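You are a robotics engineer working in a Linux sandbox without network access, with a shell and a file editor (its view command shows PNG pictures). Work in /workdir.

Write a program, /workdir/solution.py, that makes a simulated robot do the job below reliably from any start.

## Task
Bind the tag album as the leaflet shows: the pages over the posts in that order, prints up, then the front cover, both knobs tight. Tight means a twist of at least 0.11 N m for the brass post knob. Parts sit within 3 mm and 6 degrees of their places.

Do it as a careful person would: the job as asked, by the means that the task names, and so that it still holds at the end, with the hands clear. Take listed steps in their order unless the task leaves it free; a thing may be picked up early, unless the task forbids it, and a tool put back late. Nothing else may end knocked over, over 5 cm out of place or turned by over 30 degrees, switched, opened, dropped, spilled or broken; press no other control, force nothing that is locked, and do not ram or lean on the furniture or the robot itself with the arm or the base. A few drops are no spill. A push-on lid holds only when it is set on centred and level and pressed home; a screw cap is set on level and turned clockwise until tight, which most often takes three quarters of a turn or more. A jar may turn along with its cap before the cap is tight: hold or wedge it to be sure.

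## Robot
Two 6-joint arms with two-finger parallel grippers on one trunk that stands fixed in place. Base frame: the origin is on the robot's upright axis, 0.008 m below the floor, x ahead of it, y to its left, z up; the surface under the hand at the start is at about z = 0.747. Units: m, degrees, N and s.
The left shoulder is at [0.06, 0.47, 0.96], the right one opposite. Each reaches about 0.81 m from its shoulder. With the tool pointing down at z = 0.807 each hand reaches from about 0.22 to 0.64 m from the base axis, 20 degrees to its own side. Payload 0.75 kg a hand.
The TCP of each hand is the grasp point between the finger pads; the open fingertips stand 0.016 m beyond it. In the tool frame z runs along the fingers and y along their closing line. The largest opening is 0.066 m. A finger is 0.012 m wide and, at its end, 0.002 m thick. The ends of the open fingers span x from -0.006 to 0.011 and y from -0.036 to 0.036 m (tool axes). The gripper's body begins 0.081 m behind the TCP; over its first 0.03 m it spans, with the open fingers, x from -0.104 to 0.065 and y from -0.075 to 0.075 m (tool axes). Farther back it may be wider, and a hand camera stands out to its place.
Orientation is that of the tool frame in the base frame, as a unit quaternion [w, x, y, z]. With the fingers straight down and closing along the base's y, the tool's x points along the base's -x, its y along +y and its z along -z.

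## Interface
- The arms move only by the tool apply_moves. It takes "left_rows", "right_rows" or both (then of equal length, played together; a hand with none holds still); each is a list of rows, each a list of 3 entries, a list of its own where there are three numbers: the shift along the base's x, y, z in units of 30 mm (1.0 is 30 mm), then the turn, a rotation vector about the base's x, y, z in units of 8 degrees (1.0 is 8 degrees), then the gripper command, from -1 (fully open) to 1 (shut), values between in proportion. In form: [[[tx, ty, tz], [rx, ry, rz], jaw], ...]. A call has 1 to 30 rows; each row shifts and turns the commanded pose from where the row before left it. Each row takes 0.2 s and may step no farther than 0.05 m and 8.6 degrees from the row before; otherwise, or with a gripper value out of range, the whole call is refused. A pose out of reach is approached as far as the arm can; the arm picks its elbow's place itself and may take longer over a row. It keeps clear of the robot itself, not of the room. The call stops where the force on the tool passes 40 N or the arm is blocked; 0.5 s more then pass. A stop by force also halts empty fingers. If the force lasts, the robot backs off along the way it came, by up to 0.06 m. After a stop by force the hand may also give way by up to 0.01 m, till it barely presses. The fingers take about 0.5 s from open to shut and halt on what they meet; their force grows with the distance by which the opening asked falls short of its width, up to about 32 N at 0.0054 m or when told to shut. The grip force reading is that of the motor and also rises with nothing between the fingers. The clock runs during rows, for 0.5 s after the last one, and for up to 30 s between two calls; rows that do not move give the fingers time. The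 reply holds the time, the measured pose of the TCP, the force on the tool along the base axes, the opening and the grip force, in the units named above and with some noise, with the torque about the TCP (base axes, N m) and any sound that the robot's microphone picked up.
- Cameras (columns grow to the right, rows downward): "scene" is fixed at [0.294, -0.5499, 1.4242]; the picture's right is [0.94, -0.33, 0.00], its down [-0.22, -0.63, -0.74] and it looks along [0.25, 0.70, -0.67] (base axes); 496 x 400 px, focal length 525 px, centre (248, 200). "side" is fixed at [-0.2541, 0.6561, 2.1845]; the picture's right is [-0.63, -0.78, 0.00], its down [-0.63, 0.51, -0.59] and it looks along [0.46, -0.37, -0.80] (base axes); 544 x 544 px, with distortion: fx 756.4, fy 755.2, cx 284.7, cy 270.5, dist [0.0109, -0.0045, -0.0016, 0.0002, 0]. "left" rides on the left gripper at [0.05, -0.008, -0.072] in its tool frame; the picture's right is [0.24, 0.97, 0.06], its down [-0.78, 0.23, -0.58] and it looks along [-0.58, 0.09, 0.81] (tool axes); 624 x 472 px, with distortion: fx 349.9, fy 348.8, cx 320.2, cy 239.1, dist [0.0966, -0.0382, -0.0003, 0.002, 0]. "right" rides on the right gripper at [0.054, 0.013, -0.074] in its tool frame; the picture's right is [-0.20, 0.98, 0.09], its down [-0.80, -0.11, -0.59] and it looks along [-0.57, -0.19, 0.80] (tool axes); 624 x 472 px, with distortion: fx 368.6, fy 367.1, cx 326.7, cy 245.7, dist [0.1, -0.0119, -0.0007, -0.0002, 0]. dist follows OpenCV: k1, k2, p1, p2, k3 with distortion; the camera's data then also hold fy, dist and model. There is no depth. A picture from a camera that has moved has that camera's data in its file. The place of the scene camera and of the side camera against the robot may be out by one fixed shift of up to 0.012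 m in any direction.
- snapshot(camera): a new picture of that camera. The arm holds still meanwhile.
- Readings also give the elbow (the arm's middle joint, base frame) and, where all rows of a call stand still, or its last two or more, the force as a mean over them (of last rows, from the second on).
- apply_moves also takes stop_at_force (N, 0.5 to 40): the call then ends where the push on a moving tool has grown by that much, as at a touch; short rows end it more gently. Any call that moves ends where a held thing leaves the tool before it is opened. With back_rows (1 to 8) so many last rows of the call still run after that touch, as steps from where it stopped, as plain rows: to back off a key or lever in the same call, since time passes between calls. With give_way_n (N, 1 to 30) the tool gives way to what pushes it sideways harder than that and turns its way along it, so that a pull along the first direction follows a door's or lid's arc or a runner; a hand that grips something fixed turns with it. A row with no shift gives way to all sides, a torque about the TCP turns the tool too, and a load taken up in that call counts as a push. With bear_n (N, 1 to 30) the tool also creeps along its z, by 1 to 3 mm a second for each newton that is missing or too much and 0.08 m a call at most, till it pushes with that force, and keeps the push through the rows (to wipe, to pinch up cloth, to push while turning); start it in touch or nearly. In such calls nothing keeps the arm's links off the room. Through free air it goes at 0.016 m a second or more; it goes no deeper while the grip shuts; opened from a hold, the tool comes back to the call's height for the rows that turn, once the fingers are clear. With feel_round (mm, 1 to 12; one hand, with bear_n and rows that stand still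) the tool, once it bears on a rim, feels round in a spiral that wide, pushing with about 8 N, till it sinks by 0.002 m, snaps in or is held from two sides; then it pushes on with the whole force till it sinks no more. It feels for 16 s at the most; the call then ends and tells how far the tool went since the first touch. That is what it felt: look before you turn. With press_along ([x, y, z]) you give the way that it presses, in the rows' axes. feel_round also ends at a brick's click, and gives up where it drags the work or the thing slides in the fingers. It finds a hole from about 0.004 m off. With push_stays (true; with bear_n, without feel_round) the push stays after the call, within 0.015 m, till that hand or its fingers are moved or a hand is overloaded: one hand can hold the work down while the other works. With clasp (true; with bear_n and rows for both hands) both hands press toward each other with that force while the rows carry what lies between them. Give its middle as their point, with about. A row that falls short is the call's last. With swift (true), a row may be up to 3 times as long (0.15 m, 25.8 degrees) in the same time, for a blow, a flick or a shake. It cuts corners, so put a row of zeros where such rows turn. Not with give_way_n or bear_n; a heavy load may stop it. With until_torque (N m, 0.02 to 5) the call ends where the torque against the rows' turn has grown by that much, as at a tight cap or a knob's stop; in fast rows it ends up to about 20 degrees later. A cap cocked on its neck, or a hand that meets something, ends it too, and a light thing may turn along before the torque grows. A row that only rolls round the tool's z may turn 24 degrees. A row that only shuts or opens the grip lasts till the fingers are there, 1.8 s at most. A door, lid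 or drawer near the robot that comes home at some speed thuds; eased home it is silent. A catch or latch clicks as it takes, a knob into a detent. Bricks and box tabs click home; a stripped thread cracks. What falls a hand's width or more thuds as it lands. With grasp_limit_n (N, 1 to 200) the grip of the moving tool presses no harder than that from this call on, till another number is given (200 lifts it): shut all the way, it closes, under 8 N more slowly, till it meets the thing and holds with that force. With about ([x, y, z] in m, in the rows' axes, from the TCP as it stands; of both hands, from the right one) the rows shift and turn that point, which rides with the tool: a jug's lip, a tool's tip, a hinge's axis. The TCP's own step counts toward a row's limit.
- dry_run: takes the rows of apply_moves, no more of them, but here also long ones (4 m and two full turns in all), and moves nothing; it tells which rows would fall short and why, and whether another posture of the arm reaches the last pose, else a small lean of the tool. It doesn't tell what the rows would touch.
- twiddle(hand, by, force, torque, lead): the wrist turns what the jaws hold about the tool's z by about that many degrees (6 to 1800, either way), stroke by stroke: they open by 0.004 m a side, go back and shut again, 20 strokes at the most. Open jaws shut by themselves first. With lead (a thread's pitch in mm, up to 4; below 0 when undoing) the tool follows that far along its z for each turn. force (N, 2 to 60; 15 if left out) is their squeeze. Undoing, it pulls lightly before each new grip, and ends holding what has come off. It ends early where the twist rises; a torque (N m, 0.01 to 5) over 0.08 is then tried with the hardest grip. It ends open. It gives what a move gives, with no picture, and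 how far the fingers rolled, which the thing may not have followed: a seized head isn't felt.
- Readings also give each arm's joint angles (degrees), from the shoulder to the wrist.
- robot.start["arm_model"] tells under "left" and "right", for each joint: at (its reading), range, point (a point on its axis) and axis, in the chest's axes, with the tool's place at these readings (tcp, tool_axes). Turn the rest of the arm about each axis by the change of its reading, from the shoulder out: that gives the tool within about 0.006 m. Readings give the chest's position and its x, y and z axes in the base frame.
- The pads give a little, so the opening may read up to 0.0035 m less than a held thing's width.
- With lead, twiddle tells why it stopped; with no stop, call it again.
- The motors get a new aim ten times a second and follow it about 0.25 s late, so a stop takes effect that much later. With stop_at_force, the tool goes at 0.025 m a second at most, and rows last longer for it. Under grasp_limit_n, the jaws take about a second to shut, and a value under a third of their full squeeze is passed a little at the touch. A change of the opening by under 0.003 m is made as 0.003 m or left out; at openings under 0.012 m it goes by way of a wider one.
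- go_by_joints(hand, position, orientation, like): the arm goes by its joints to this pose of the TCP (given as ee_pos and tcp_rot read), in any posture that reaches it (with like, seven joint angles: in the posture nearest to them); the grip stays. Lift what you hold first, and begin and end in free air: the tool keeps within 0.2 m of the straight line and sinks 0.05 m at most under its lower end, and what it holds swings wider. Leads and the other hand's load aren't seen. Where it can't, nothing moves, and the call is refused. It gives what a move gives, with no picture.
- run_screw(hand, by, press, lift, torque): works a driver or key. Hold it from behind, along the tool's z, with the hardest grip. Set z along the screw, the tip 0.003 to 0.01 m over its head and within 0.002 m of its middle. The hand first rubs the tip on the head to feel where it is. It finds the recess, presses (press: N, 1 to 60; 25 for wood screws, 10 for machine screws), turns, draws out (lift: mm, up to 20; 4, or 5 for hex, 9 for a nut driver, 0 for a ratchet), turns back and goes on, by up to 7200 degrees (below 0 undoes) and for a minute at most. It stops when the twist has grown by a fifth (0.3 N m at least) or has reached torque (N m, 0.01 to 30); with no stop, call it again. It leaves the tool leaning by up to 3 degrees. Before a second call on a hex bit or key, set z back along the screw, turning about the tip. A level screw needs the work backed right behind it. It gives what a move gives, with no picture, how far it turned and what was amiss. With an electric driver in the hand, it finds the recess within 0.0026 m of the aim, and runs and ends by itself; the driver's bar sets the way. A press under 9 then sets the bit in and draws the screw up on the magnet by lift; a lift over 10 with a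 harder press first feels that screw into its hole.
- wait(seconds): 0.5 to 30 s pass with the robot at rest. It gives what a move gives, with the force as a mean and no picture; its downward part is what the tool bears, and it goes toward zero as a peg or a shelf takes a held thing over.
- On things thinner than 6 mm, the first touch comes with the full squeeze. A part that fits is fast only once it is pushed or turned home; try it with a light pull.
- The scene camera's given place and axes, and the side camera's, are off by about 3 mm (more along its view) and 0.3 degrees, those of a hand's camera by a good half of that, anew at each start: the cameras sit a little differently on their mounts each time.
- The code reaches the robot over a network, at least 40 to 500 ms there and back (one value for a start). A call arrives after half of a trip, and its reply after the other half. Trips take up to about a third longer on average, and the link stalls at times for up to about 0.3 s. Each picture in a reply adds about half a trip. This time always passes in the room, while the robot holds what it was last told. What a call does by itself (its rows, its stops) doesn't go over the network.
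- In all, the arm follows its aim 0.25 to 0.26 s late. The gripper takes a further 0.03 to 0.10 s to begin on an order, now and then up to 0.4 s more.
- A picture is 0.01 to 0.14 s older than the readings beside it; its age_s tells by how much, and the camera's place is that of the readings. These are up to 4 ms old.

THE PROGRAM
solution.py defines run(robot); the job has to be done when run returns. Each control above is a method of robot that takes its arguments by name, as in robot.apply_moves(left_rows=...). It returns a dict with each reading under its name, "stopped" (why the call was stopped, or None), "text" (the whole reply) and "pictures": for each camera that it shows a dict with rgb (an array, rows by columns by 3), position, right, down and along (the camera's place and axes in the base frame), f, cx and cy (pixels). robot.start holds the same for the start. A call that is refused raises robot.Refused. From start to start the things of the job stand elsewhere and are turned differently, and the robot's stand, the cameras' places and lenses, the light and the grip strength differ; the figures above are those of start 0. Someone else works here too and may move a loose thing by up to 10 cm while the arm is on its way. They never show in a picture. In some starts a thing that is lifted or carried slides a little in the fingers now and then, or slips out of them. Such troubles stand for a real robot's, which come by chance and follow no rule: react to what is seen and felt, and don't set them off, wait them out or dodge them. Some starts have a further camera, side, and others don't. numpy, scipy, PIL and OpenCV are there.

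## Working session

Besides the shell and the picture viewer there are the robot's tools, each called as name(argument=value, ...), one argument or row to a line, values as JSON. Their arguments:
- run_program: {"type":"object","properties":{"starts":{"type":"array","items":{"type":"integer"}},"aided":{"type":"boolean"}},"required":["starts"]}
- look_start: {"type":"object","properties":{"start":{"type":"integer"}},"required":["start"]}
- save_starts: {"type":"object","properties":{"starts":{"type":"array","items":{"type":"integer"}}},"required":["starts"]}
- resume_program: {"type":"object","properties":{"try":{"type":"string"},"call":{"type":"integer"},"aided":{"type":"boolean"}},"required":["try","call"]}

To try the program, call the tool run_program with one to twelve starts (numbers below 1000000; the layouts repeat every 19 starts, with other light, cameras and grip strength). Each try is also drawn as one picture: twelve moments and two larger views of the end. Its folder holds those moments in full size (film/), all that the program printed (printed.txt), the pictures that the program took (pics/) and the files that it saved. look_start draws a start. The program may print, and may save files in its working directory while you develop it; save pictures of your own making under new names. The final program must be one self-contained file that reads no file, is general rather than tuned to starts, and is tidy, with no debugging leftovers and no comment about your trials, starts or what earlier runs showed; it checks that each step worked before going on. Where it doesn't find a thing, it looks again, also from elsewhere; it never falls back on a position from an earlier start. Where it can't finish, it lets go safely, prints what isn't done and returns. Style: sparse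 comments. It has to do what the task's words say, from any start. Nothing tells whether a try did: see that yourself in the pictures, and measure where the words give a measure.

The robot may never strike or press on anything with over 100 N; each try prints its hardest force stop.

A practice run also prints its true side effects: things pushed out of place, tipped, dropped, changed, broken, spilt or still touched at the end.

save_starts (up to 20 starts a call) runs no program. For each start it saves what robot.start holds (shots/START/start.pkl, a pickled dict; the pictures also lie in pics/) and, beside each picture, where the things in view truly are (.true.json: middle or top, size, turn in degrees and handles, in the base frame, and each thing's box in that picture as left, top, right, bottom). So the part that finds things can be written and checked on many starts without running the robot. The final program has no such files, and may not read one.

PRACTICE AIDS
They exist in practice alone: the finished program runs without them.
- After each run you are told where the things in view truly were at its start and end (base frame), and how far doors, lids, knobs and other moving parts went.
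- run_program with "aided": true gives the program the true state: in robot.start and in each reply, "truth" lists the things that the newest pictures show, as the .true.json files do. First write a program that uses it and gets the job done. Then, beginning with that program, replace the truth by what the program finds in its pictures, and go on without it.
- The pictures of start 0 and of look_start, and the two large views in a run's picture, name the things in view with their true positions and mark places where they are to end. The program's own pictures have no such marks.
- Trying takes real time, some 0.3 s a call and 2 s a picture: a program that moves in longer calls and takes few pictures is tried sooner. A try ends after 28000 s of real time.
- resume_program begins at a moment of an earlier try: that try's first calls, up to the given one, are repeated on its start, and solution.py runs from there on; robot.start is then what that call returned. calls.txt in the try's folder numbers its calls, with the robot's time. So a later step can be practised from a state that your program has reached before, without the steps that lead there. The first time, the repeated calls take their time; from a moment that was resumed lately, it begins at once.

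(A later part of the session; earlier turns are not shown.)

```bash
cd /workdir && ls -la . src dev runs && cat src/a_base.py src/b_vision.py
```

```text
.:
total 44
drwxr-xr-x  9 agent agent 4096 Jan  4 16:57 .
drwxr-xr-x 22 root  root  4096 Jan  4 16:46 ..
drwxr-xr-x  2 agent agent 4096 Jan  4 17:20 dev
drwxr-xr-x  2 agent agent 4096 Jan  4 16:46 pics
drwxr-xr-x 11 agent agent 4096 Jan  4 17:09 runs
drwxr-xr-x 22 agent agent 4096 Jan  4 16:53 shots
-rw-r--r--  1 agent agent 5528 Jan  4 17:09 solution.py
drwxr-xr-x  2 agent agent 4096 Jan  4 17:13 src
drwxr-xr-x  3 agent agent 4096 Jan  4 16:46 start0
drwxr-xr-x  2 agent agent 4096 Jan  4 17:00 v

dev:
total 1688
drwxr-xr-x 2 agent agent   4096 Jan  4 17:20 .
drwxr-xr-x 9 agent agent   4096 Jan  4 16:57 ..
-rw-r--r-- 1 agent agent 844319 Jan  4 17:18 cams004.pkl
-rw-r--r-- 1 agent agent 825377 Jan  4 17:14 fits004.pkl
-rw-r--r-- 1 agent agent    640 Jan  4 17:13 lib.py
-rw-r--r-- 1 agent agent    488 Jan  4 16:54 mont.py
-rw-r--r-- 1 agent agent    898 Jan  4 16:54 ov.py
-rw-r--r-- 1 agent agent    719 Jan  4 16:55 ov2.py
-rw-r--r-- 1 agent agent    858 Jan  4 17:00 sheet.py
-rw-r--r-- 1 agent agent   2414 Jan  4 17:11 t1.py
-rw-r--r-- 1 agent agent    585 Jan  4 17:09 t2.py
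-rw-r--r-- 1 agent agent    822 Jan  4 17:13 t3.py
-rw-r--r-- 1 agent agent   2701 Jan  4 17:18 t4.py
-rw-r--r-- 1 agent agent   1902 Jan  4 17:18 t5.py
-rw-r--r-- 1 agent agent    878 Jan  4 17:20 t6.py

runs:
total 44
drwxr-xr-x 11 agent agent 4096 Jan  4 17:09 .
drwxr-xr-x  9 agent agent 4096 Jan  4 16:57 ..
drwxr-xr-x  4 agent agent 4096 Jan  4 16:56 002_start0
drwxr-xr-x  4 agent agent 4096 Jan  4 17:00 003_start0
drwxr-xr-x  4 agent agent 4096 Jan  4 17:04 004_start0
drwxr-xr-x  4 agent agent 4096 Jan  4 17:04 004_start10
drwxr-xr-x  4 agent agent 4096 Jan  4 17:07 004_start4
drwxr-xr-x  4 agent agent 4096 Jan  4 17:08 005_start0
drwxr-xr-x  4 agent agent 4096 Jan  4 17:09 005_start5
drwxr-xr-x  4 agent agent 4096 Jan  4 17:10 006_start0
drwxr-xr-x  4 agent agent 4096 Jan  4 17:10 006_start5

src:
total 48
drwxr-xr-x 2 agent agent  4096 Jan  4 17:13 .
drwxr-xr-x 9 agent agent  4096 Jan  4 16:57 ..
-rw-r--r-- 1 agent agent  1529 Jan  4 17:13 a_base.py
-rw-r--r-- 1 agent agent 12764 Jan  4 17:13 b_vision.py
-rw-r--r-- 1 agent agent  1507 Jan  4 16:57 e1.py
-rw-r--r-- 1 agent agent  2157 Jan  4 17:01 e2.py
-rw-r--r-- 1 agent agent  1220 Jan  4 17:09 e3.py
-rw-r--r-- 1 agent agent  4308 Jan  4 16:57 kin0.py
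"""Binds the tag album: pages in the leaflet's order, the front cover, then both knobs."""
import itertools

import cv2
import numpy as np
from scipy.ndimage import gaussian_filter1d
from scipy.optimize import least_squares, linear_sum_assignment
from scipy.spatial.transform import Rotation

MM = 1e-3
DEG = np.pi / 180
X, Y, Z = np.eye(3)
DOWN = np.diag([-1.0, 1.0, -1.0])


class Trouble(Exception):
    """A step did not work out."""


# ---------------------------------------------------------------- geometry

def rot(v):
    return cv2.Rodrigues(np.asarray(v, float))[0]


def rotvec(R):
    return Rotation.from_matrix(R).as_rotvec()


def pose(R=np.eye(3), p=(0, 0, 0)):
    T = np.eye(4)
    T[:3, :3], T[:3, 3] = R, p
    return T


def shift(x=0.0, y=0.0, z=0.0):
    return pose(p=(x, y, z))


def inv(T):
    return pose(T[:3, :3].T, -T[:3, :3].T @ T[:3, 3])


def apply(T, P):
    return np.asarray(P) @ T[:3, :3].T + T[:3, 3]


def twist(d):
    return pose(rot(d[3:]), d[:3])


def untwist(T):
    return np.r_[T[:3, 3], rotvec(T[:3, :3])]


def norm(v):
    return np.linalg.norm(v, axis=-1)


def unit(v):
    return v / (norm(v)[..., None] + 1e-12)


def wrap(a):
    return (a + np.pi) % (2 * np.pi) - np.pi


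def yaw_of(T):
    return np.arctan2(T[1, 0] - T[0, 1], T[0, 0] + T[1, 1])


def tilt_of(T):
    return np.arccos(np.clip(T[2, 2], -1, 1))


def flat(p, yaw):
    return pose(rot(Z * yaw), p)


def ring(n):
    a = np.arange(n) * 2 * np.pi / n
    return np.c_[np.cos(a), np.sin(a), np.zeros(n)]


# ---------------------------------------------------------------- the parts' proportions
# Lengths are nominal; the common scale of the parts is measured at each start.
# A part's frame lies in the middle of its top face, with the holes toward -x.

PAGES = ('blue', 'yellow', 'red', 'green', 'pink', 'purple', 'orange')
HOLES = np.array([[-18.5, 31, 0], [-18.5, -31, 0]]) * MM
HOLE_R, POST_R, POST_H = 3.3 * MM, 2.5 * MM, 44 * MM
RIM, PRINT, BORE = range(3)


def outline(x0, x1, y0, y1, step):
    """Points round a rectangle, and their outward normals."""
    corners = np.array([[x0, y0, 0], [x1, y0, 0], [x1, y1, 0], [x0, y1, 0]])
    P, N = [], []
    for a, b in zip(corners, np.roll(corners, -1, 0)):
        n = int(norm(b - a) / step)
        P.append(a + (b - a) * ((np.arange(n) + 1) / (n + 1))[:, None])
        N.append(np.tile(np.cross(unit(b - a), Z), (n, 1)))
    return corners, np.vstack(P), np.vstack(N)


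class Shape:
    """Edges of a flat part; every normal points away from the part's own colour."""

    def __init__(self, width, length, thick, label=None, clover=None):
        self.half = np.array([width, length]) * MM / 2
        self.thick = thick * MM
        self.layered = label is not None and clover is None
        w, l = self.half
        self.corners, P, N = outline(-w, w, -l, l, 2.5 * MM)
        edges = [(P, N, RIM)]
        face = np.array(list(itertools.product(np.linspace(-w + 4 * MM, w - 3 * MM, 8),
                                               np.linspace(-l + 4 * MM, l - 4 * MM, 14), [0])))
        plain = norm(face[:, None] - HOLES).min(1) > 6 * MM
        self.label = None
        if label is not None:
            box = np.array(label) * MM
            self.label, P, N = outline(*box, 2 * MM)
            edges.append((P, -N, PRINT))
            self.white = (P - N * 3.5 * MM)[::2]
            plain &= ~np.all((face[:, :2] > box[::2] - 2 * MM) & (face[:, :2] < box[1::2] + 2 * MM), 1)
            edges += [(h + ring(12) * HOLE_R, -ring(12), BORE) for h in HOLES]
        if clover is not None:
            middle = np.r_[clover, 0] * MM
            plain &= norm(face - middle) > 11 * MM
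            for d in ring(4):
                arc = ring(12)[ring(12) @ d > 0.3]
                edges.append((middle + d * 5.3 * MM + arc * 3.95 * MM, -arc, PRINT))
        self.face = face[plain]
        self.P = np.vstack([e[0] for e in edges])
        self.N = np.vstack([e[1] for e in edges])
        self.kind = np.concatenate([np.full(len(e[0]), e[2]) for e in edges])


PAGE = Shape(54, 96, 4, label=(-8, 20.3, -25.1, 25.1))
FRONT = Shape(56, 98, 5, label=(-10, 24.3, 0.9, 23.1), clover=(7.1, -20))
BACK = Shape(56, 98, 5)


# ---------------------------------------------------------------- pictures

class View:
    def __init__(self, pic):
        self.rgb = np.ascontiguousarray(pic['rgb'])
        self.img = cv2.GaussianBlur(self.rgb.astype(np.float32), (0, 0), 0.6)
        self.size = np.array(self.rgb.shape[1::-1])
        self.f = np.array([pic['f'], pic.get('fy', pic['f'])])
        self.c = np.array([pic['cx'], pic['cy']]) - 0.5
        self.dist = np.array(pic.get('dist', np.zeros(5)), float)
        self.K = np.array([[self.f[0], 0, self.c[0]], [0, self.f[1], self.c[1]], [0, 0, 1]])
        axes = Rotation.from_matrix(np.c_[pic['right'], pic['down'], pic['along']]).as_matrix()
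        self.T = pose(axes, pic['position'])
        self.hidden = np.zeros(self.rgb.shape[:2], np.uint8)

    def pix(self, P):
        """Pixels of points that are given in the camera's frame."""
        n = np.clip(P[..., :2] / np.maximum(P[..., 2:], 1e-4), -20, 20)
        x, y = n[..., 0], n[..., 1]
        r = np.minimum(x * x + y * y, 1.6)
        k1, k2, p1, p2, k3 = self.dist
        bend = np.stack([2 * p1 * x * y + p2 * (r + 2 * x * x), p1 * (r + 2 * y * y) + 2 * p2 * x * y], -1)
        return (n * (1 + r * (k1 + r * (k2 + r * k3)))[..., None] + bend) * self.f + self.c

    def rays(self, uv):
        n = cv2.undistortPoints(np.asarray(uv, float).reshape(-1, 1, 2), self.K, self.dist)[:, 0]
        return np.c_[n, np.ones(len(n))]

    def sample(self, uv, img=None):
        img = self.img if img is None else img
        grid = uv.reshape(uv.shape[0], -1, 2).astype(np.float32)
        got = cv2.remap(img, grid, None, cv2.INTER_LINEAR, borderMode=cv2.BORDER_REPLICATE)
        return got.reshape(uv.shape[:-1] + img.shape[2:])

    def shows(self, uv, hidden=None):
        inside = np.all((uv > 3) & (uv < self.size - 4), -1)
        ij = np.clip(np.rint(uv), 0, self.size - 1).astype(int)
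        return inside & ((self.hidden if hidden is None else hidden)[ij[..., 1], ij[..., 0]] == 0)

    def blot(self, mask, P, margin):
        hull = cv2.convexHull(np.rint(self.pix(P)).astype(np.int32))
        cv2.fillConvexPoly(mask, hull, 1)
        cv2.polylines(mask, [hull], True, 1, 2 * int(margin) + 1)


def tint(rgb):
    """Two colour ratios that shade leaves alone, and the log brightness."""
    L = np.log(np.asarray(rgb, np.float32) + 8)
    return np.stack([L[..., 0] - L[..., 1], (L[..., 0] + L[..., 1]) / 2 - L[..., 2], L.mean(-1)], -1)


def likeness(rgb, colour):
    a, b = tint(rgb), tint(colour)
    spread = 0.08 + 0.15 * norm(b[..., :2])
    d = (norm(a[..., :2] - b[..., :2]) / spread) ** 2 + ((a[..., 2] - b[..., 2]) / 0.3) ** 2
    return 1 / (1 + d * d / 4)


def peak(values, at):
    """Sub-sample places of the row maxima next to the given indices."""
    rows = np.arange(len(values))
    at = np.clip(at, 1, values.shape[1] - 2)
    for _ in range(2):
        step = np.argmax([values[rows, at], values[rows, at - 1], values[rows, at + 1]], 0)
        at = np.clip(at + np.array([0, -1, 1])[step], 1, values.shape[1] - 2)
    a, b, c = values[rows, at - 1], values[rows, at], values[rows, at + 1]
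    return at + np.clip((a - c) / np.minimum(2 * (a - 2 * b + c), -1e-9), -0.5, 0.5)


def seek_edges(view, uv, normal, reach, colour):
    """How far along each normal the colour ends, and how clearly."""
    step = max(0.5, reach / 12)
    t = np.arange(-int(reach / step) - 5, int(reach / step) + 6) * step
    line = uv[:, None] + t[:, None] * normal[:, None]
    side = normal[:, None, ::-1] * [1.3, -1.3]
    profile = (view.sample(line - side) + view.sample(line) + view.sample(line + side)) / 3
    slope = norm(gaussian_filter1d(profile, 1.2, axis=1, order=1)) / (np.mean(colour) + 20)
    like = likeness(profile, colour)
    inner, outer = np.roll(like, 4, 1), np.roll(like, -4, 1)
    score = slope / (slope + 0.06) * (0.03 + inner) * (1.25 - outer) * view.shows(line)
    score[:, :5] = score[:, -5:] = 0
    at = np.argmax(score / (1 + (t / reach) ** 2), 1)
    return t[0] + peak(slope, at) * step, score[np.arange(len(at)), at]


def edge_rows(view, T, P, N, along):
    """Pixels, picture normals and pose derivatives of edge points."""
    C = apply(T, P)
    uv = view.pix(C)
    D = np.stack([(view.pix(C + T[:3, k] * 1e-5) - uv) / 1e-5 for k in range(3)], -1)
    normal = unit(np.einsum('nij,nj->ni', D, along))[:, ::-1] * [1, -1]
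    G = np.einsum('ni,nij->nj', normal, D)
    sign = np.sign(np.sum(G * N, 1))[:, None]
    return uv, normal * sign, np.c_[G, np.cross(P, G)] * sign


def post_points(length, base=0.0):
    return [np.vstack([h + ring(8) * POST_R + Z * z for z in (base, length)]) for h in HOLES]


class Fit:
    """A flat part's pose in a camera's frame, fitted to its edges."""

    def __init__(self, view, shape, T, reaches=(14, 8, 5, 3, 2.5), posts=0.0, loose=(20 * MM, 15 * DEG)):
        self.shape, self.T, self.good, self.share, self.count = shape, T, False, 0.0, 0
        prior = np.diag(1 / np.repeat(loose, 3) ** 2)
        for reach in reaches:
            eye = inv(self.T)[:3, 3]
            hidden = view.hidden
            if posts:
                hidden = hidden.copy()
                for P in post_points(posts):
                    view.blot(hidden, apply(self.T, P), 3)
            face = view.pix(apply(self.T, shape.face))
            face = face[view.shows(face, hidden)]
            if eye[2] < 8 * MM or len(face) < 6:
                return
            self.colour = np.median(view.sample(face), 0)
            P, N = shape.P.copy(), shape.N
            walled = (shape.kind != PRINT) & (np.sum((eye - P) * N, 1) > 0)
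            trust = np.where(walled & (shape.layered | (shape.kind == BORE)), 0.3, 1.0)
            if not shape.layered:
                P[walled & (shape.kind == RIM), 2] = -shape.thick
            uv, normal, J = edge_rows(view, self.T, P, N, np.cross(Z, N))
            seen = view.shows(uv, hidden)
            if reach > 6:
                seen &= shape.kind != BORE
            if seen.sum() < 25:
                return
            J, kind = J[seen], shape.kind[seen]
            gap, clear = seek_edges(view, uv[seen], normal[seen], reach, self.colour)
            weight = trust[seen] * np.minimum(clear / 0.25, 1)
            back, d = untwist(inv(self.T) @ T), np.zeros(6)
            for width in (1, 0.6, 0.35, 0.25):
                w = weight / (1 + ((gap - J @ d) / (reach * width)) ** 2) ** 2 * (2.5 / reach) ** 2
                self.info = J.T @ (J * w[:, None])
                d = np.linalg.solve(self.info + prior, J.T @ (w * gap) + prior @ back)
            self.T = self.T @ twist(d)
        hit = (np.abs(gap - J @ d) < 1.2) & (clear > 0.08)
        self.count, self.share, self.shown = int(hit.sum()), hit.mean(), seen.mean()
        shares = [hit[kind == k].mean() for k in (RIM, PRINT) if np.sum(kind == k) > 12]
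        self.good = self.count >= 40 and self.share > 0.6 and min(shares, default=0) > 0.45
        self.white = None
        if shape.label is not None:
            white = view.pix(apply(self.T, shape.white))
            white = white[view.shows(white, hidden)]
            if len(white) > 5:
                self.white = np.median(view.sample(white), 0)


def quads(channel, least):
    """Four-cornered bright patches of a one-channel picture, at many thresholds."""
    found = []
    low, high = np.percentile(channel, [3, 99.9])
    for level in np.linspace(low, high, 26)[1:-1]:
        contours, tree = cv2.findContours((channel > level).astype(np.uint8), cv2.RETR_CCOMP, cv2.CHAIN_APPROX_SIMPLE)
        for contour, links in zip(contours, tree[0] if contours else ()):
            if links[3] >= 0 or len(contour) < 4:
                continue
            area = cv2.contourArea(contour)
            if not least < area < channel.size / 4:
                continue
            hull = cv2.convexHull(contour)
            if len(hull) < 4 or area < 0.75 * cv2.contourArea(hull):
                continue
            quad = cv2.approxPolyN(hull.astype(np.float32), 4).reshape(-1, 2)
            if len(quad) == 4 and cv2.contourArea(hull) > 0.88 * cv2.contourArea(quad):
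                if cv2.contourArea(quad, True) > 0:
                    quad = quad[::-1]
                if all(norm(quad[:, None] - other).min(1).max() > 2 + 0.04 * area ** 0.5 for other in found):
                    found.append(quad.astype(float))
    return found


def quad_poses(view, quad, corners):
    rays = view.rays(quad)[:, :2]
    for k in range(4):
        n, turns, places, errors = cv2.solvePnPGeneric(corners, np.roll(rays, k, 0), np.eye(3), None,
                                                       flags=cv2.SOLVEPNP_IPPE)
        for turn, place, error in zip(turns, places, np.ravel(errors)):
            if error * view.f[0] < 1.5 + 0.01 * norm(quad[0] - quad[2]):
                yield pose(rot(turn.ravel()), place.ravel())


def find_prints(view, most_tilt=35 * DEG):
    """Every page or front cover whose label is in full view."""
    fits = []
    for quad in quads(np.sqrt(view.img.min(2)), 150):
        if not view.shows(quad.mean(0)):
            continue
        for shape in (PAGE, FRONT):
            for T in quad_poses(view, quad, shape.label):
                if tilt_of(view.T @ T) > most_tilt or T[2, 3] > 0.6:
                    continue
                face = view.pix(apply(T, shape.face))
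                face = face[view.shows(face)]
                if len(face) < 15:
                    continue
                colours = view.sample(face)
                colour = np.median(colours, 0)
                white = np.median(view.sample(view.pix(apply(T, shape.white))), 0)
                if likeness(colours, colour).mean() > 0.55 and np.min(colour / (white + 1)) < 0.88:
                    fits.append(Fit(view, shape, T, (7, 5, 3, 2.5)))
    kept = []
    for fit in sorted((f for f in fits if f.good and f.white is not None), key=lambda f: -f.share):
        if all(norm(unit(fit.T[:3, 3]) - unit(k.T[:3, 3])) * k.T[2, 3] > 20 * MM for k in kept):
            kept.append(fit)
    return kept
```

```bash
cd /workdir && cat src/kin0.py dev/lib.py dev/sheet.py && cat src/e3.py && cat shots/0/pics/*scene.true.json | head -80
```

```text
import pickle, time
import numpy as np, cv2
from scipy.spatial.transform import Rotation
np.set_printoptions(precision=3, suppress=True, linewidth=200)
DEG = np.pi / 180
def rot(v): return cv2.Rodrigues(np.asarray(v, float))[0]
def rotvec(R): return Rotation.from_matrix(R).as_rotvec()
def pose(R=np.eye(3), p=(0, 0, 0)):
    T = np.eye(4); T[:3, :3] = R; T[:3, 3] = p
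    return T
def inv(T): return pose(T[:3, :3].T, -T[:3, :3].T @ T[:3, 3])
def rz(a): return rot([0, 0, a])
def ry(a): return rot([0, a, 0])
def rx(a): return rot([a, 0, 0])
DOWN = np.diag([-1., 1, -1])
USED = [0, 1, 3, 4, 5, 6]
class Chain:
    def __init__(s, start, side):
        m = start['arm_model'][side]
        chest = np.array([0, 0, 0.96])
        s.q0 = np.array(m['at'])[USED] * DEG
        s.range = np.array(m['range'])[USED] * DEG
        s.pts = np.array(m['point'])[USED] + chest
        s.axes = np.array(m['axis'])[USED]; s.axes /= np.linalg.norm(s.axes, axis=1)[:, None]
        s.T0 = pose(Rotation.from_matrix(np.array(m['tool_axes']).T).as_matrix(), np.array(m['tcp']) + chest)
        s.side = side
    def fk(s, q, full=False):
        T = np.eye(4); A = []; P = []
        for a, p, d in zip(s.axes, s.pts, q - s.q0):
            A.append(T[:3, :3] @ a); P.append(T[:3, :3] @ p + T[:3, 3])
            R = rot(a * d); T = T @ pose(R, p - R @ p)
        T = T @ s.T0
        if not full: return T
        A = np.array(A); P = np.array(P)
        return T, np.vstack([np.cross(A, T[:3, 3] - P).T, A.T]), P
    def ik(s, T, q):
        q = q.copy()
        for i in range(100):
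            F, J, _ = s.fk(q, True)
            e = np.r_[T[:3, 3] - F[:3, 3], rotvec(T[:3, :3] @ F[:3, :3].T)]
            if np.abs(e).max() < 1e-6: return q
            d = np.linalg.solve(J.T @ J + 1e-7 * np.eye(6), J.T @ e)
            q += d * min(1, 0.2 / np.abs(d).max())
            q[2] = max(q[2], 13 * DEG)
        return None
    def read(s, r):
        h = s.side
        q = np.array(r[h + '_joint angles'])[USED] * DEG
        F, J, P = s.fk(q, True)
        w = r[h + '_tcp_rot']; R = Rotation.from_quat(list(w[1:]) + [w[0]]).as_matrix()
        Je = np.zeros((3, 6)); Je[:, :2] = np.cross(J[3:, :2].T, P[2] - P[:2]).T
        A = np.vstack([J[:3] / 1.5e-4, J[3:] / 8e-4, Je / 3e-4, np.eye(6) / 7e-4])
        b = np.r_[(r[h + '_ee_pos'] - F[:3, 3]) / 1.5e-4, rotvec(R @ F[:3, :3].T) / 8e-4, (r[h + '_elbow'] - P[2]) / 3e-4, np.zeros(6)]
        return q + np.linalg.lstsq(A, b, rcond=None)[0]
LOG = []
class Arm(Chain):
    def __init__(s, robot, side):
        super().__init__(robot.start, side)
        s.robot = robot; s.q = s.read(robot.start); s.qc = s.q.copy(); s.jaw = -1; s.r = robot.start
    def send(s, qs, jaw=None, **kw):
        if jaw is not None: s.jaw = jaw
        for k in range(0, len(qs), 30):
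            rows = []; T = s.fk(s.qc)
            for q in qs[k:k + 30]:
                N = s.fk(q)
                rows.append([((N[:3, 3] - T[:3, 3]) / 0.03).tolist(), (rotvec(N[:3, :3] @ T[:3, :3].T) / (8 * DEG)).tolist(), s.jaw])
                T = N; s.qc = q.copy()
            s.r = r = s.robot.apply_moves(**{s.side + '_rows': rows}, **kw)
            s.q = s.read(r)
            LOG.append(dict(kind='move', side=s.side, qc=s.qc.copy(), q=s.q.copy(), r={a: b for a, b in r.items() if a != 'pictures'}))
            if r['stopped']: print('STOPPED', r['stopped'])
    def goq(s, q, hold=1, speed=1.0):
        n = 1
        while True:
            qs = [s.qc + (q - s.qc) * (i / n) for i in range(n + 1)]
            Ts = [s.fk(x) for x in qs]
            if all(np.linalg.norm(a[:3, 3] - b[:3, 3]) < 0.035 * speed and np.linalg.norm(rotvec(a[:3, :3] @ b[:3, :3].T)) < 8 * DEG * speed for a, b in zip(Ts, Ts[1:])): break
            n += 1
        s.send(qs[1:] + [q] * hold)
    def go(s, T, **kw):
        q = s.ik(T, s.qc)
        if q is None: print('no ik', T[:3, 3]); return False
        s.goq(q, **kw); return True
    def snap(s, tag='', cam=None):
        cam = cam or s.side
        r = s.robot.snapshot(camera=cam)
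        LOG.append(dict(kind='pic', side=s.side, cam=cam, tag=tag, qc=s.qc.copy(), q=s.q.copy(), pic=r['pictures'][cam], truth=r.get('truth'), width=s.r[s.side + '_grip_width']))
        return r['pictures'][cam]
def save(): pickle.dump(LOG, open('log.pkl', 'wb'))
import pickle,sys,time,json,glob
sys.path.insert(0,'/workdir/dev')
from sheet import sheet
for _f in sorted(glob.glob('/workdir/src/[a-z]_*.py')): exec(compile(open(_f).read(),_f,'exec'))
np.set_printoptions(precision=2,suppress=True,linewidth=220)
def draw(im,view,T,P,col=(0,255,255),k=1):
    for u in (view.pix(apply(T,P))+.5)*k-.5:
        if np.abs(u).max()<5000: cv2.circle(im,tuple(np.rint(u*16).astype(int)),12,col,-1,cv2.LINE_AA,4)
def truth(s):
    T={}
    for f in glob.glob(f'/workdir/shots/{s}/pics/*.true.json'):
        for t in json.load(open(f))['things']: T[(t['name'],tuple(t['centre']))]=t
    return list(T.values())
import pickle,sys,numpy as np,cv2
def sheet(ims,out,cols=3,size=(624,472),labels=None):
    o=[]
    for i,im in enumerate(ims):
        im=cv2.resize(im,size,interpolation=cv2.INTER_AREA if size[0]<im.shape[1] else cv2.INTER_CUBIC).copy()
        if labels: cv2.putText(im,str(labels[i]),(4,16),0,0.5,(0,255,255),1,cv2.LINE_AA)
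        o.append(im)
    while len(o)%cols: o.append(o[0]*0)
    cv2.imwrite(out,np.vstack([np.hstack(o[i:i+cols]) for i in range(0,len(o),cols)]))
if __name__=='__main__':
    L=[e for e in pickle.load(open(sys.argv[1]+'/log.pkl','rb')) if e['kind']=='pic']
    idx=eval(sys.argv[2]) if len(sys.argv)>2 else range(len(L))
    w=int(sys.argv[3]) if len(sys.argv)>3 else 624
    sheet([L[i]['pic']['rgb'][:,:,::-1] for i in idx],'v/a.png',cols=min(len(idx),1900//w),size=(w,w*472//624),labels=[f"{i} {L[i]['tag']}" for i in idx])
def run(robot):
    A = Arm(robot, 'right'); L = Arm(robot, 'left')
    rng = np.random.default_rng(0)
    try:
        def at(p, yaw=0, lean=0, side=0): return pose(rz(yaw * DEG) @ ry(-lean * DEG) @ rx(side * DEG) @ DOWN, p)
        L.go(at([0.35, 0.35, 1.0]))
        T = at([0.36, -0.05, 0.86]); A.go(T, hold=3); q = A.qc.copy()
        def tag(t): LOG[-1]['t'] = t
        tag('start')
        b = np.array([0.6, 2.2, 1.2, 1, 1, 1]) * DEG
        for i in range(4):
            A.send([q + b * a for a in (1, 1,0, -.85, -.85,0, .7, .7, -.55, -.55, .45, .45, -.35, -.35, .25, .25, -.15, -.15, .08, -.05, 0, 0)]); tag('dither')
        for i in range(4):
            A.send([q + np.array([1, 0, 1, 1, 1, 1]) * DEG * a for a in (1.5, 1.5, 1.2, .9, .6, .3, 0, 0)]); tag('joint approach')
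        for i in range(4):
            A.send([q + np.array([1, 0, 1, 1, 1, 1]) * DEG * a for a in (1.5, 1.5, 1.5, 0, 0)]); tag('joint step')
        for i in range(2):
            A.send([q] * 10); tag('hold')
        for j in range(6):
            e = np.eye(6)[j] * DEG
            for a in (4, 0, -4, 0, 4, 0):
                A.send([(A.qc + q + a * e) / 2, q + a * e, q + a * e]); tag(f'j{j} {a}')
    finally:
        save()
{"time_s": 0.0, "things": [{"name": "album back cover", "centre": [0.51, 0.073, 0.772], "size": [0.055, 0.096, 0.048], "yaw": 124.0, "tilt": 0, "foot_top_z": [0.747, 0.796], "box": [218, 209, 275, 257]}, {"name": "blue album page", "centre": [0.486, -0.161, 0.765], "size": [0.053, 0.102, 0.004], "yaw": 119.0, "tilt": 0, "foot_top_z": [0.763, 0.767], "box": [252, 308, 321, 375]}, {"name": "yellow album page", "centre": [0.476, -0.06, 0.765], "size": [0.053, 0.102, 0.004], "yaw": 75.0, "tilt": 0, "foot_top_z": [0.763, 0.767], "box": [222, 274, 289, 306]}, {"name": "red album page", "centre": [0.626, -0.045, 0.765], "size": [0.053, 0.102, 0.004], "yaw": -77.0, "tilt": 0, "foot_top_z": [0.763, 0.767], "box": [302, 239, 367, 283]}, {"name": "green album page", "centre": [0.613, 0.261, 0.765], "size": [0.053, 0.102, 0.004], "yaw": -90.0, "tilt": 0, "foot_top_z": [0.763, 0.767], "box": [236, 144, 287, 169]}, {"name": "pink album page", "centre": [0.607, 0.359, 0.765], "size": [0.053, 0.102, 0.004], "yaw": 109.0, "tilt": 0, "foot_top_z": [0.763, 0.767], "box": [222, 117, 270, 144]}, {"name": "purple album page", "centre": [0.485, 0.252, 0.765], "size": [0.053, 0.102, 0.004], "yaw": -67.0, "tilt": 0, "foot_top_z": [0.763, 0.767], "box": [178, 156, 230, 189]}, {"name": "orange album page", "centre": [0.482, 0.344, 0.765], "size": [0.053, 0.102, 0.004], "yaw":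 -73.0, "tilt": 0, "foot_top_z": [0.763, 0.767], "box": [177, 132, 218, 161]}, {"name": "album front cover", "centre": [0.638, -0.142, 0.765], "size": [0.055, 0.096, 0.005], "yaw": -65.0, "tilt": 0, "foot_top_z": [0.763, 0.768], "box": [338, 274, 405, 332]}, {"name": "brass post knob", "centre": [0.62, -0.217, 0.762], "size": [0.017, 0.017, 0.014], "yaw": -108.0, "tilt": 0, "foot_top_z": [0.755, 0.769], "box": [380, 340, 393, 354]}, {"name": "brass post knob", "centre": [0.534, -0.206, 0.762], "size": [0.017, 0.017, 0.014], "yaw": 126.0, "tilt": 0, "foot_top_z": [0.755, 0.769], "box": [322, 351, 335, 366]}, {"name": "page board", "centre": [0.546, 0.304, 0.755], "size": [0.178, 0.263, 0.015], "yaw": -86.0, "tilt": 0, "foot_top_z": [0.747, 0.763], "box": [162, 119, 302, 198]}, {"name": "cover board", "centre": [0.561, -0.14, 0.755], "size": [0.271, 0.301, 0.015], "yaw": -83.0, "tilt": 0, "foot_top_z": [0.748, 0.763], "box": [199, 231, 464, 400]}]}
```

View /workdir/start0/pics/000_scene.png

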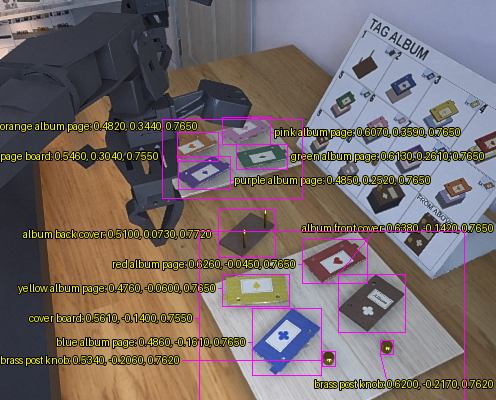

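```bash
cd /workdir && python3 -c "
import pickle
L=[e for e in pickle.load(open('runs/003_start0/log.pkl','rb')) if e['kind']=='pic']
print([(i,e['tag'],e['cam']) for i,e in enumerate(L)])
" && cat src/e1.py && cat dev/t4.py dev/t5.py && python3 dev/sheet.py runs/003_start0 "range(0,18,2)" 624
```

```text
[(0, 'blue', 'right'), (1, 'blue', 'right'), (2, 'blue', 'right'), (3, 's', 'scene'), (4, 'knob', 'right'), (5, 'knob low', 'right'), (6, 'front', 'right'), (7, 'jaw', 'right'), (8, 'jaw', 'right'), (9, 'jaw', 'right'), (10, 'jaw', 'right'), (11, 'back', 'left'), (12, 'back', 'left'), (13, 'back', 'left'), (14, 'leaflet', 'left'), (15, 'hand', 'right'), (16, 'hand', 'right')]
def run(robot):
    R = Arm(robot, 'right'); L = Arm(robot, 'left')
    try:
        def at(p, yaw=0, lean=0): return pose(rz(yaw * DEG) @ ry(-lean * DEG) @ DOWN, p)
        for z in (0.90, 0.84, 0.805):
            R.go(at([0.486, -0.161, z], 29)); R.snap('blue')
        R.snap('s', 'scene')
        R.go(at([0.534, -0.206, 0.81], 0)); R.snap('knob')
        R.go(at([0.50, -0.206, 0.82], 0, 35)); R.snap('knob low')
        R.go(at([0.60, -0.15, 0.83], 25, 20)); R.snap('front')
        R.go(at([0.40, -0.30, 0.95], 0, 0))
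        for j in (-0.5, 0, 0.5, 1):
            R.send([R.qc] * 3, jaw=j); R.snap('jaw'); print(j, R.r['right_grip_width'], R.r['right_gripper_force'])
        R.send([R.qc] * 3, jaw=-1)
        L.go(at([0.49, 0.09, 0.88], -40, 0)); L.snap('back')
        L.go(at([0.505, 0.08, 0.835], -40, 10)); L.snap('back')
        L.go(at([0.48, 0.10, 0.835], -40, 35)); L.snap('back')
        L.go(at([0.55, 0.10, 1.0], -5, 20)); L.snap('leaflet')
        L.go(at([0.40, 0.05, 0.85], 0, 0))
        R.go(at([0.40, -0.15, 0.88], 90, 60)); R.snap('hand')
        L.go(at([0.40, 0.05, 0.85], -90, 0)); R.snap('hand')
        L.go(at([0.35, 0.3, 0.95], 0, 0))
        R.go(at([0.38, -0.05, 0.90], 0, 0))
        for j in range(6):
            for sg, n in ((1, 14), (-1, 22), (1, 8)):
                for i in range(n):
                    q = R.qc.copy(); q[j] += sg * DEG * [0.1, 0.25, 0.2, 0.15, 0.15, 0.15][j]
                    R.send([q, q]); LOG[-1]['j'] = j
    finally:
        save()
exec(open('src/kin0.py').read())
exec(open('dev/lib.py').read())
D=pickle.load(open('dev/fits004.pkl','rb')); OUT={}
for s,side in ((4,'right'),(4,'left'),(0,'right'),(10,'right')):
    C=Chain(pickle.load(open(f'shots/{s}/start.pkl','rb')),side)
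    E=[e for e in D[s] if e['side']==side and e['tag'] in('rand','local')]
    tr=[t for t in E[5]['truth'] if (t['name'].endswith('page') or 'front' in t['name']) and (t['centre'][1]>0)==(side=='left') and t['tilt']==0]
    s0=np.mean([t['size'][1]/.104 for t in tr if t['name'].endswith('page')])
    W0=np.array([np.r_[(np.array(t['centre'])-rot(Z*t['yaw']*DEG)@Y*(0 if 'front' in t['name'] else .004*s0))[:2],t['yaw']*DEG] for t in tr])
    zb=tr[0]['foot_top_z'][0]; th=[.005 if 'front' in t['name'] else .004 for t in tr]
    obs=[];EE=[]
    for e in E:
        o=[]
        for f in e['fits']:
            W=e['T']@f['T']; d=norm(W0[:,:2]-W[:2,3])+.1*abs(wrap(W0[:,2]-yaw_of(W))); k=d.argmin()
            if d[k]<.05 and f['share']>.8 and f['T'][2,3]<.35: o.append((k,f['T'],np.linalg.cholesky(f['info']).T/3))
        if o: obs.append(o);EE.append(e)
    def Ws(x): return [flat([*(W0[k,:2]+x[3*k:3*k+2]),zb+th[k]*x[-1]],W0[k,2]+x[3*k+2]) for k in range(len(tr))]
    def adj(T):
        A=np.zeros((6,6));A[:3,:3]=A[3:,3:]=T[:3,:3];A[:3,3:]=np.cross(T[:3,3],T[:3,:3].T).T;return A
    def cams(x):
        W=Ws(x);out=[];r=[]
        for o in obs:
            sc=[(k,pose(T[:3,:3],T[:3,3]*x[-1]),L) for k,T,L in o]
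            Tc=W[sc[0][0]]@inv(sc[0][1])
            for it in range(3):
                A=np.vstack([L@adj(inv(T)) for k,T,L in sc]); b=np.concatenate([L@untwist(inv(T)@inv(Tc)@W[k]) for k,T,L in sc])
                d=np.linalg.lstsq(A,b,rcond=None)[0]; Tc=Tc@twist(d)
            out.append((Tc,A.T@A)); r.append(b-A@d)
        return out,np.concatenate(r)
    sol=least_squares(lambda x:np.r_[cams(x)[1],x[:-1]/np.tile([3e-4,3e-4,.3*DEG],len(tr)),(x[-1]-s0)/.004],np.r_[np.zeros(3*len(tr)),s0],loss='soft_l1',x_scale=1e-3,max_nfev=10)
    Tc,r=cams(sol.x); print(s,side,'scale',s0,sol.x[-1],'rms',r.std(),len(EE))
    rows=[]
    for e,(T,I) in zip(EE,Tc):
        F,J,_=C.fk(e['q'],True); Ft=T@inv(e['T'])@F
        d=np.r_[Ft[:3,3]-F[:3,3],rotvec(Ft[:3,:3]@F[:3,:3].T)]
        rows.append(dict(e,Tc=T,I=I,d=d))
    OUT[s,side]=rows
    for e in rows[:12]+rows[-8:] if s==4 else rows[:4]+rows[-4:]:
        F,J,_=C.fk(e['q'],True)
        print(e['tag'][:4],' '.join(f'{x:5.0f}' for x in e['q']/DEG),'| mm',' '.join(f'{x:6.1f}' for x in e['d'][:3]*1e3),'| deg',' '.join(f'{x:5.2f}' for x in e['d'][3:]/DEG),'| dq',' '.join(f'{x:5.2f}' for x in np.linalg.solve(J,e['d'])/DEG))
pickle.dump(OUT,open('dev/cams004.pkl','wb'))
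exec(open('src/kin0.py').read())
exec(open('dev/lib.py').read())
O=pickle.load(open('dev/cams004.pkl','rb'))
for (s,side),rows in O.items():
    C=Chain(pickle.load(open(f'shots/{s}/start.pkl','rb')),side)
    prev=None
    lag=np.array([e['qc']-e['q'] for e in rows])
    for e in rows:
        F,J,P=C.fk(e['q'],True); e['M']=inv(F)@e['T']; e['L']=np.linalg.cholesky(np.linalg.inv(np.linalg.inv(e['I'])*.3+np.diag([.2e-3]*3+[.1*DEG]*3)**2)).T
        # gravity torque: masses at elbow, wrist, gripper
        pts=[(P[2],1.0,2),(P[4],.6,4),(apply(F,[-.01,0,-.11]),.9,6)]
        e['g']=sum(np.where(np.arange(6)<n,np.cross(p-P,-Z*9.8*m)@np.eye(3)*J[3:].T@np.ones(3),0) for p,m,n in pts)
        e['dir']=np.zeros(6) if prev is None else np.clip(prev['dir']+(e['q']-prev['q'])/(.2*DEG),-1,1); prev=e
    M=rows[0]['M']; print(s,side,'M scatter',np.std([untwist(inv(M)@e['M']) for e in rows],0)/np.repeat([MM,DEG],3))
    for name,wg,wb in (('off',0,0),('off+grav',1,0),('off+grav+backlash',1,1)):
        def err(x,e):
            T=C.fk(e['q']+x[:6]+wg*x[12:18]*e['g']+wb*x[18:24]*e['dir'])@e['M']@twist(x[6:12]); return T
        def res(x): return np.r_[np.concatenate([e['L']@untwist(inv(e['Tc'])@twist(np.r_[x[24:27],0,0,0])@err(x,e)) for e in rows]),x[:6]/.1,x[6:9]/.002,x[9:12]/.004,x[12:24]/.02,x[24:]/.0005]
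        sol=least_squares(res,np.zeros(27),loss='soft_l1',x_scale=1e-2); x=sol.x
        d=[]
        for e in rows:
            A=twist(np.r_[x[24:27],0,0,0])@err(x,e)@inv(e['M']);B=e['Tc']@inv(e['M']); d.append(np.r_[(apply(B,Z*.03)-apply(A,Z*.03))/MM,rotvec(B[:3,:3]@A[:3,:3].T)/DEG])
        d=np.array(d); loc=np.array([e['tag']=='local' for e in rows])
        print(' ',name,'cost %.0f'%sol.cost,'rand',d[~loc].std(0),'local',d[loc].std(0))
        print('      off',x[:6]/DEG,'cam',x[6:9]/MM,x[9:12]/DEG,*(['g',x[12:18]/DEG] if wg else []),*(['b',x[18:24]/DEG] if wb else []))
```

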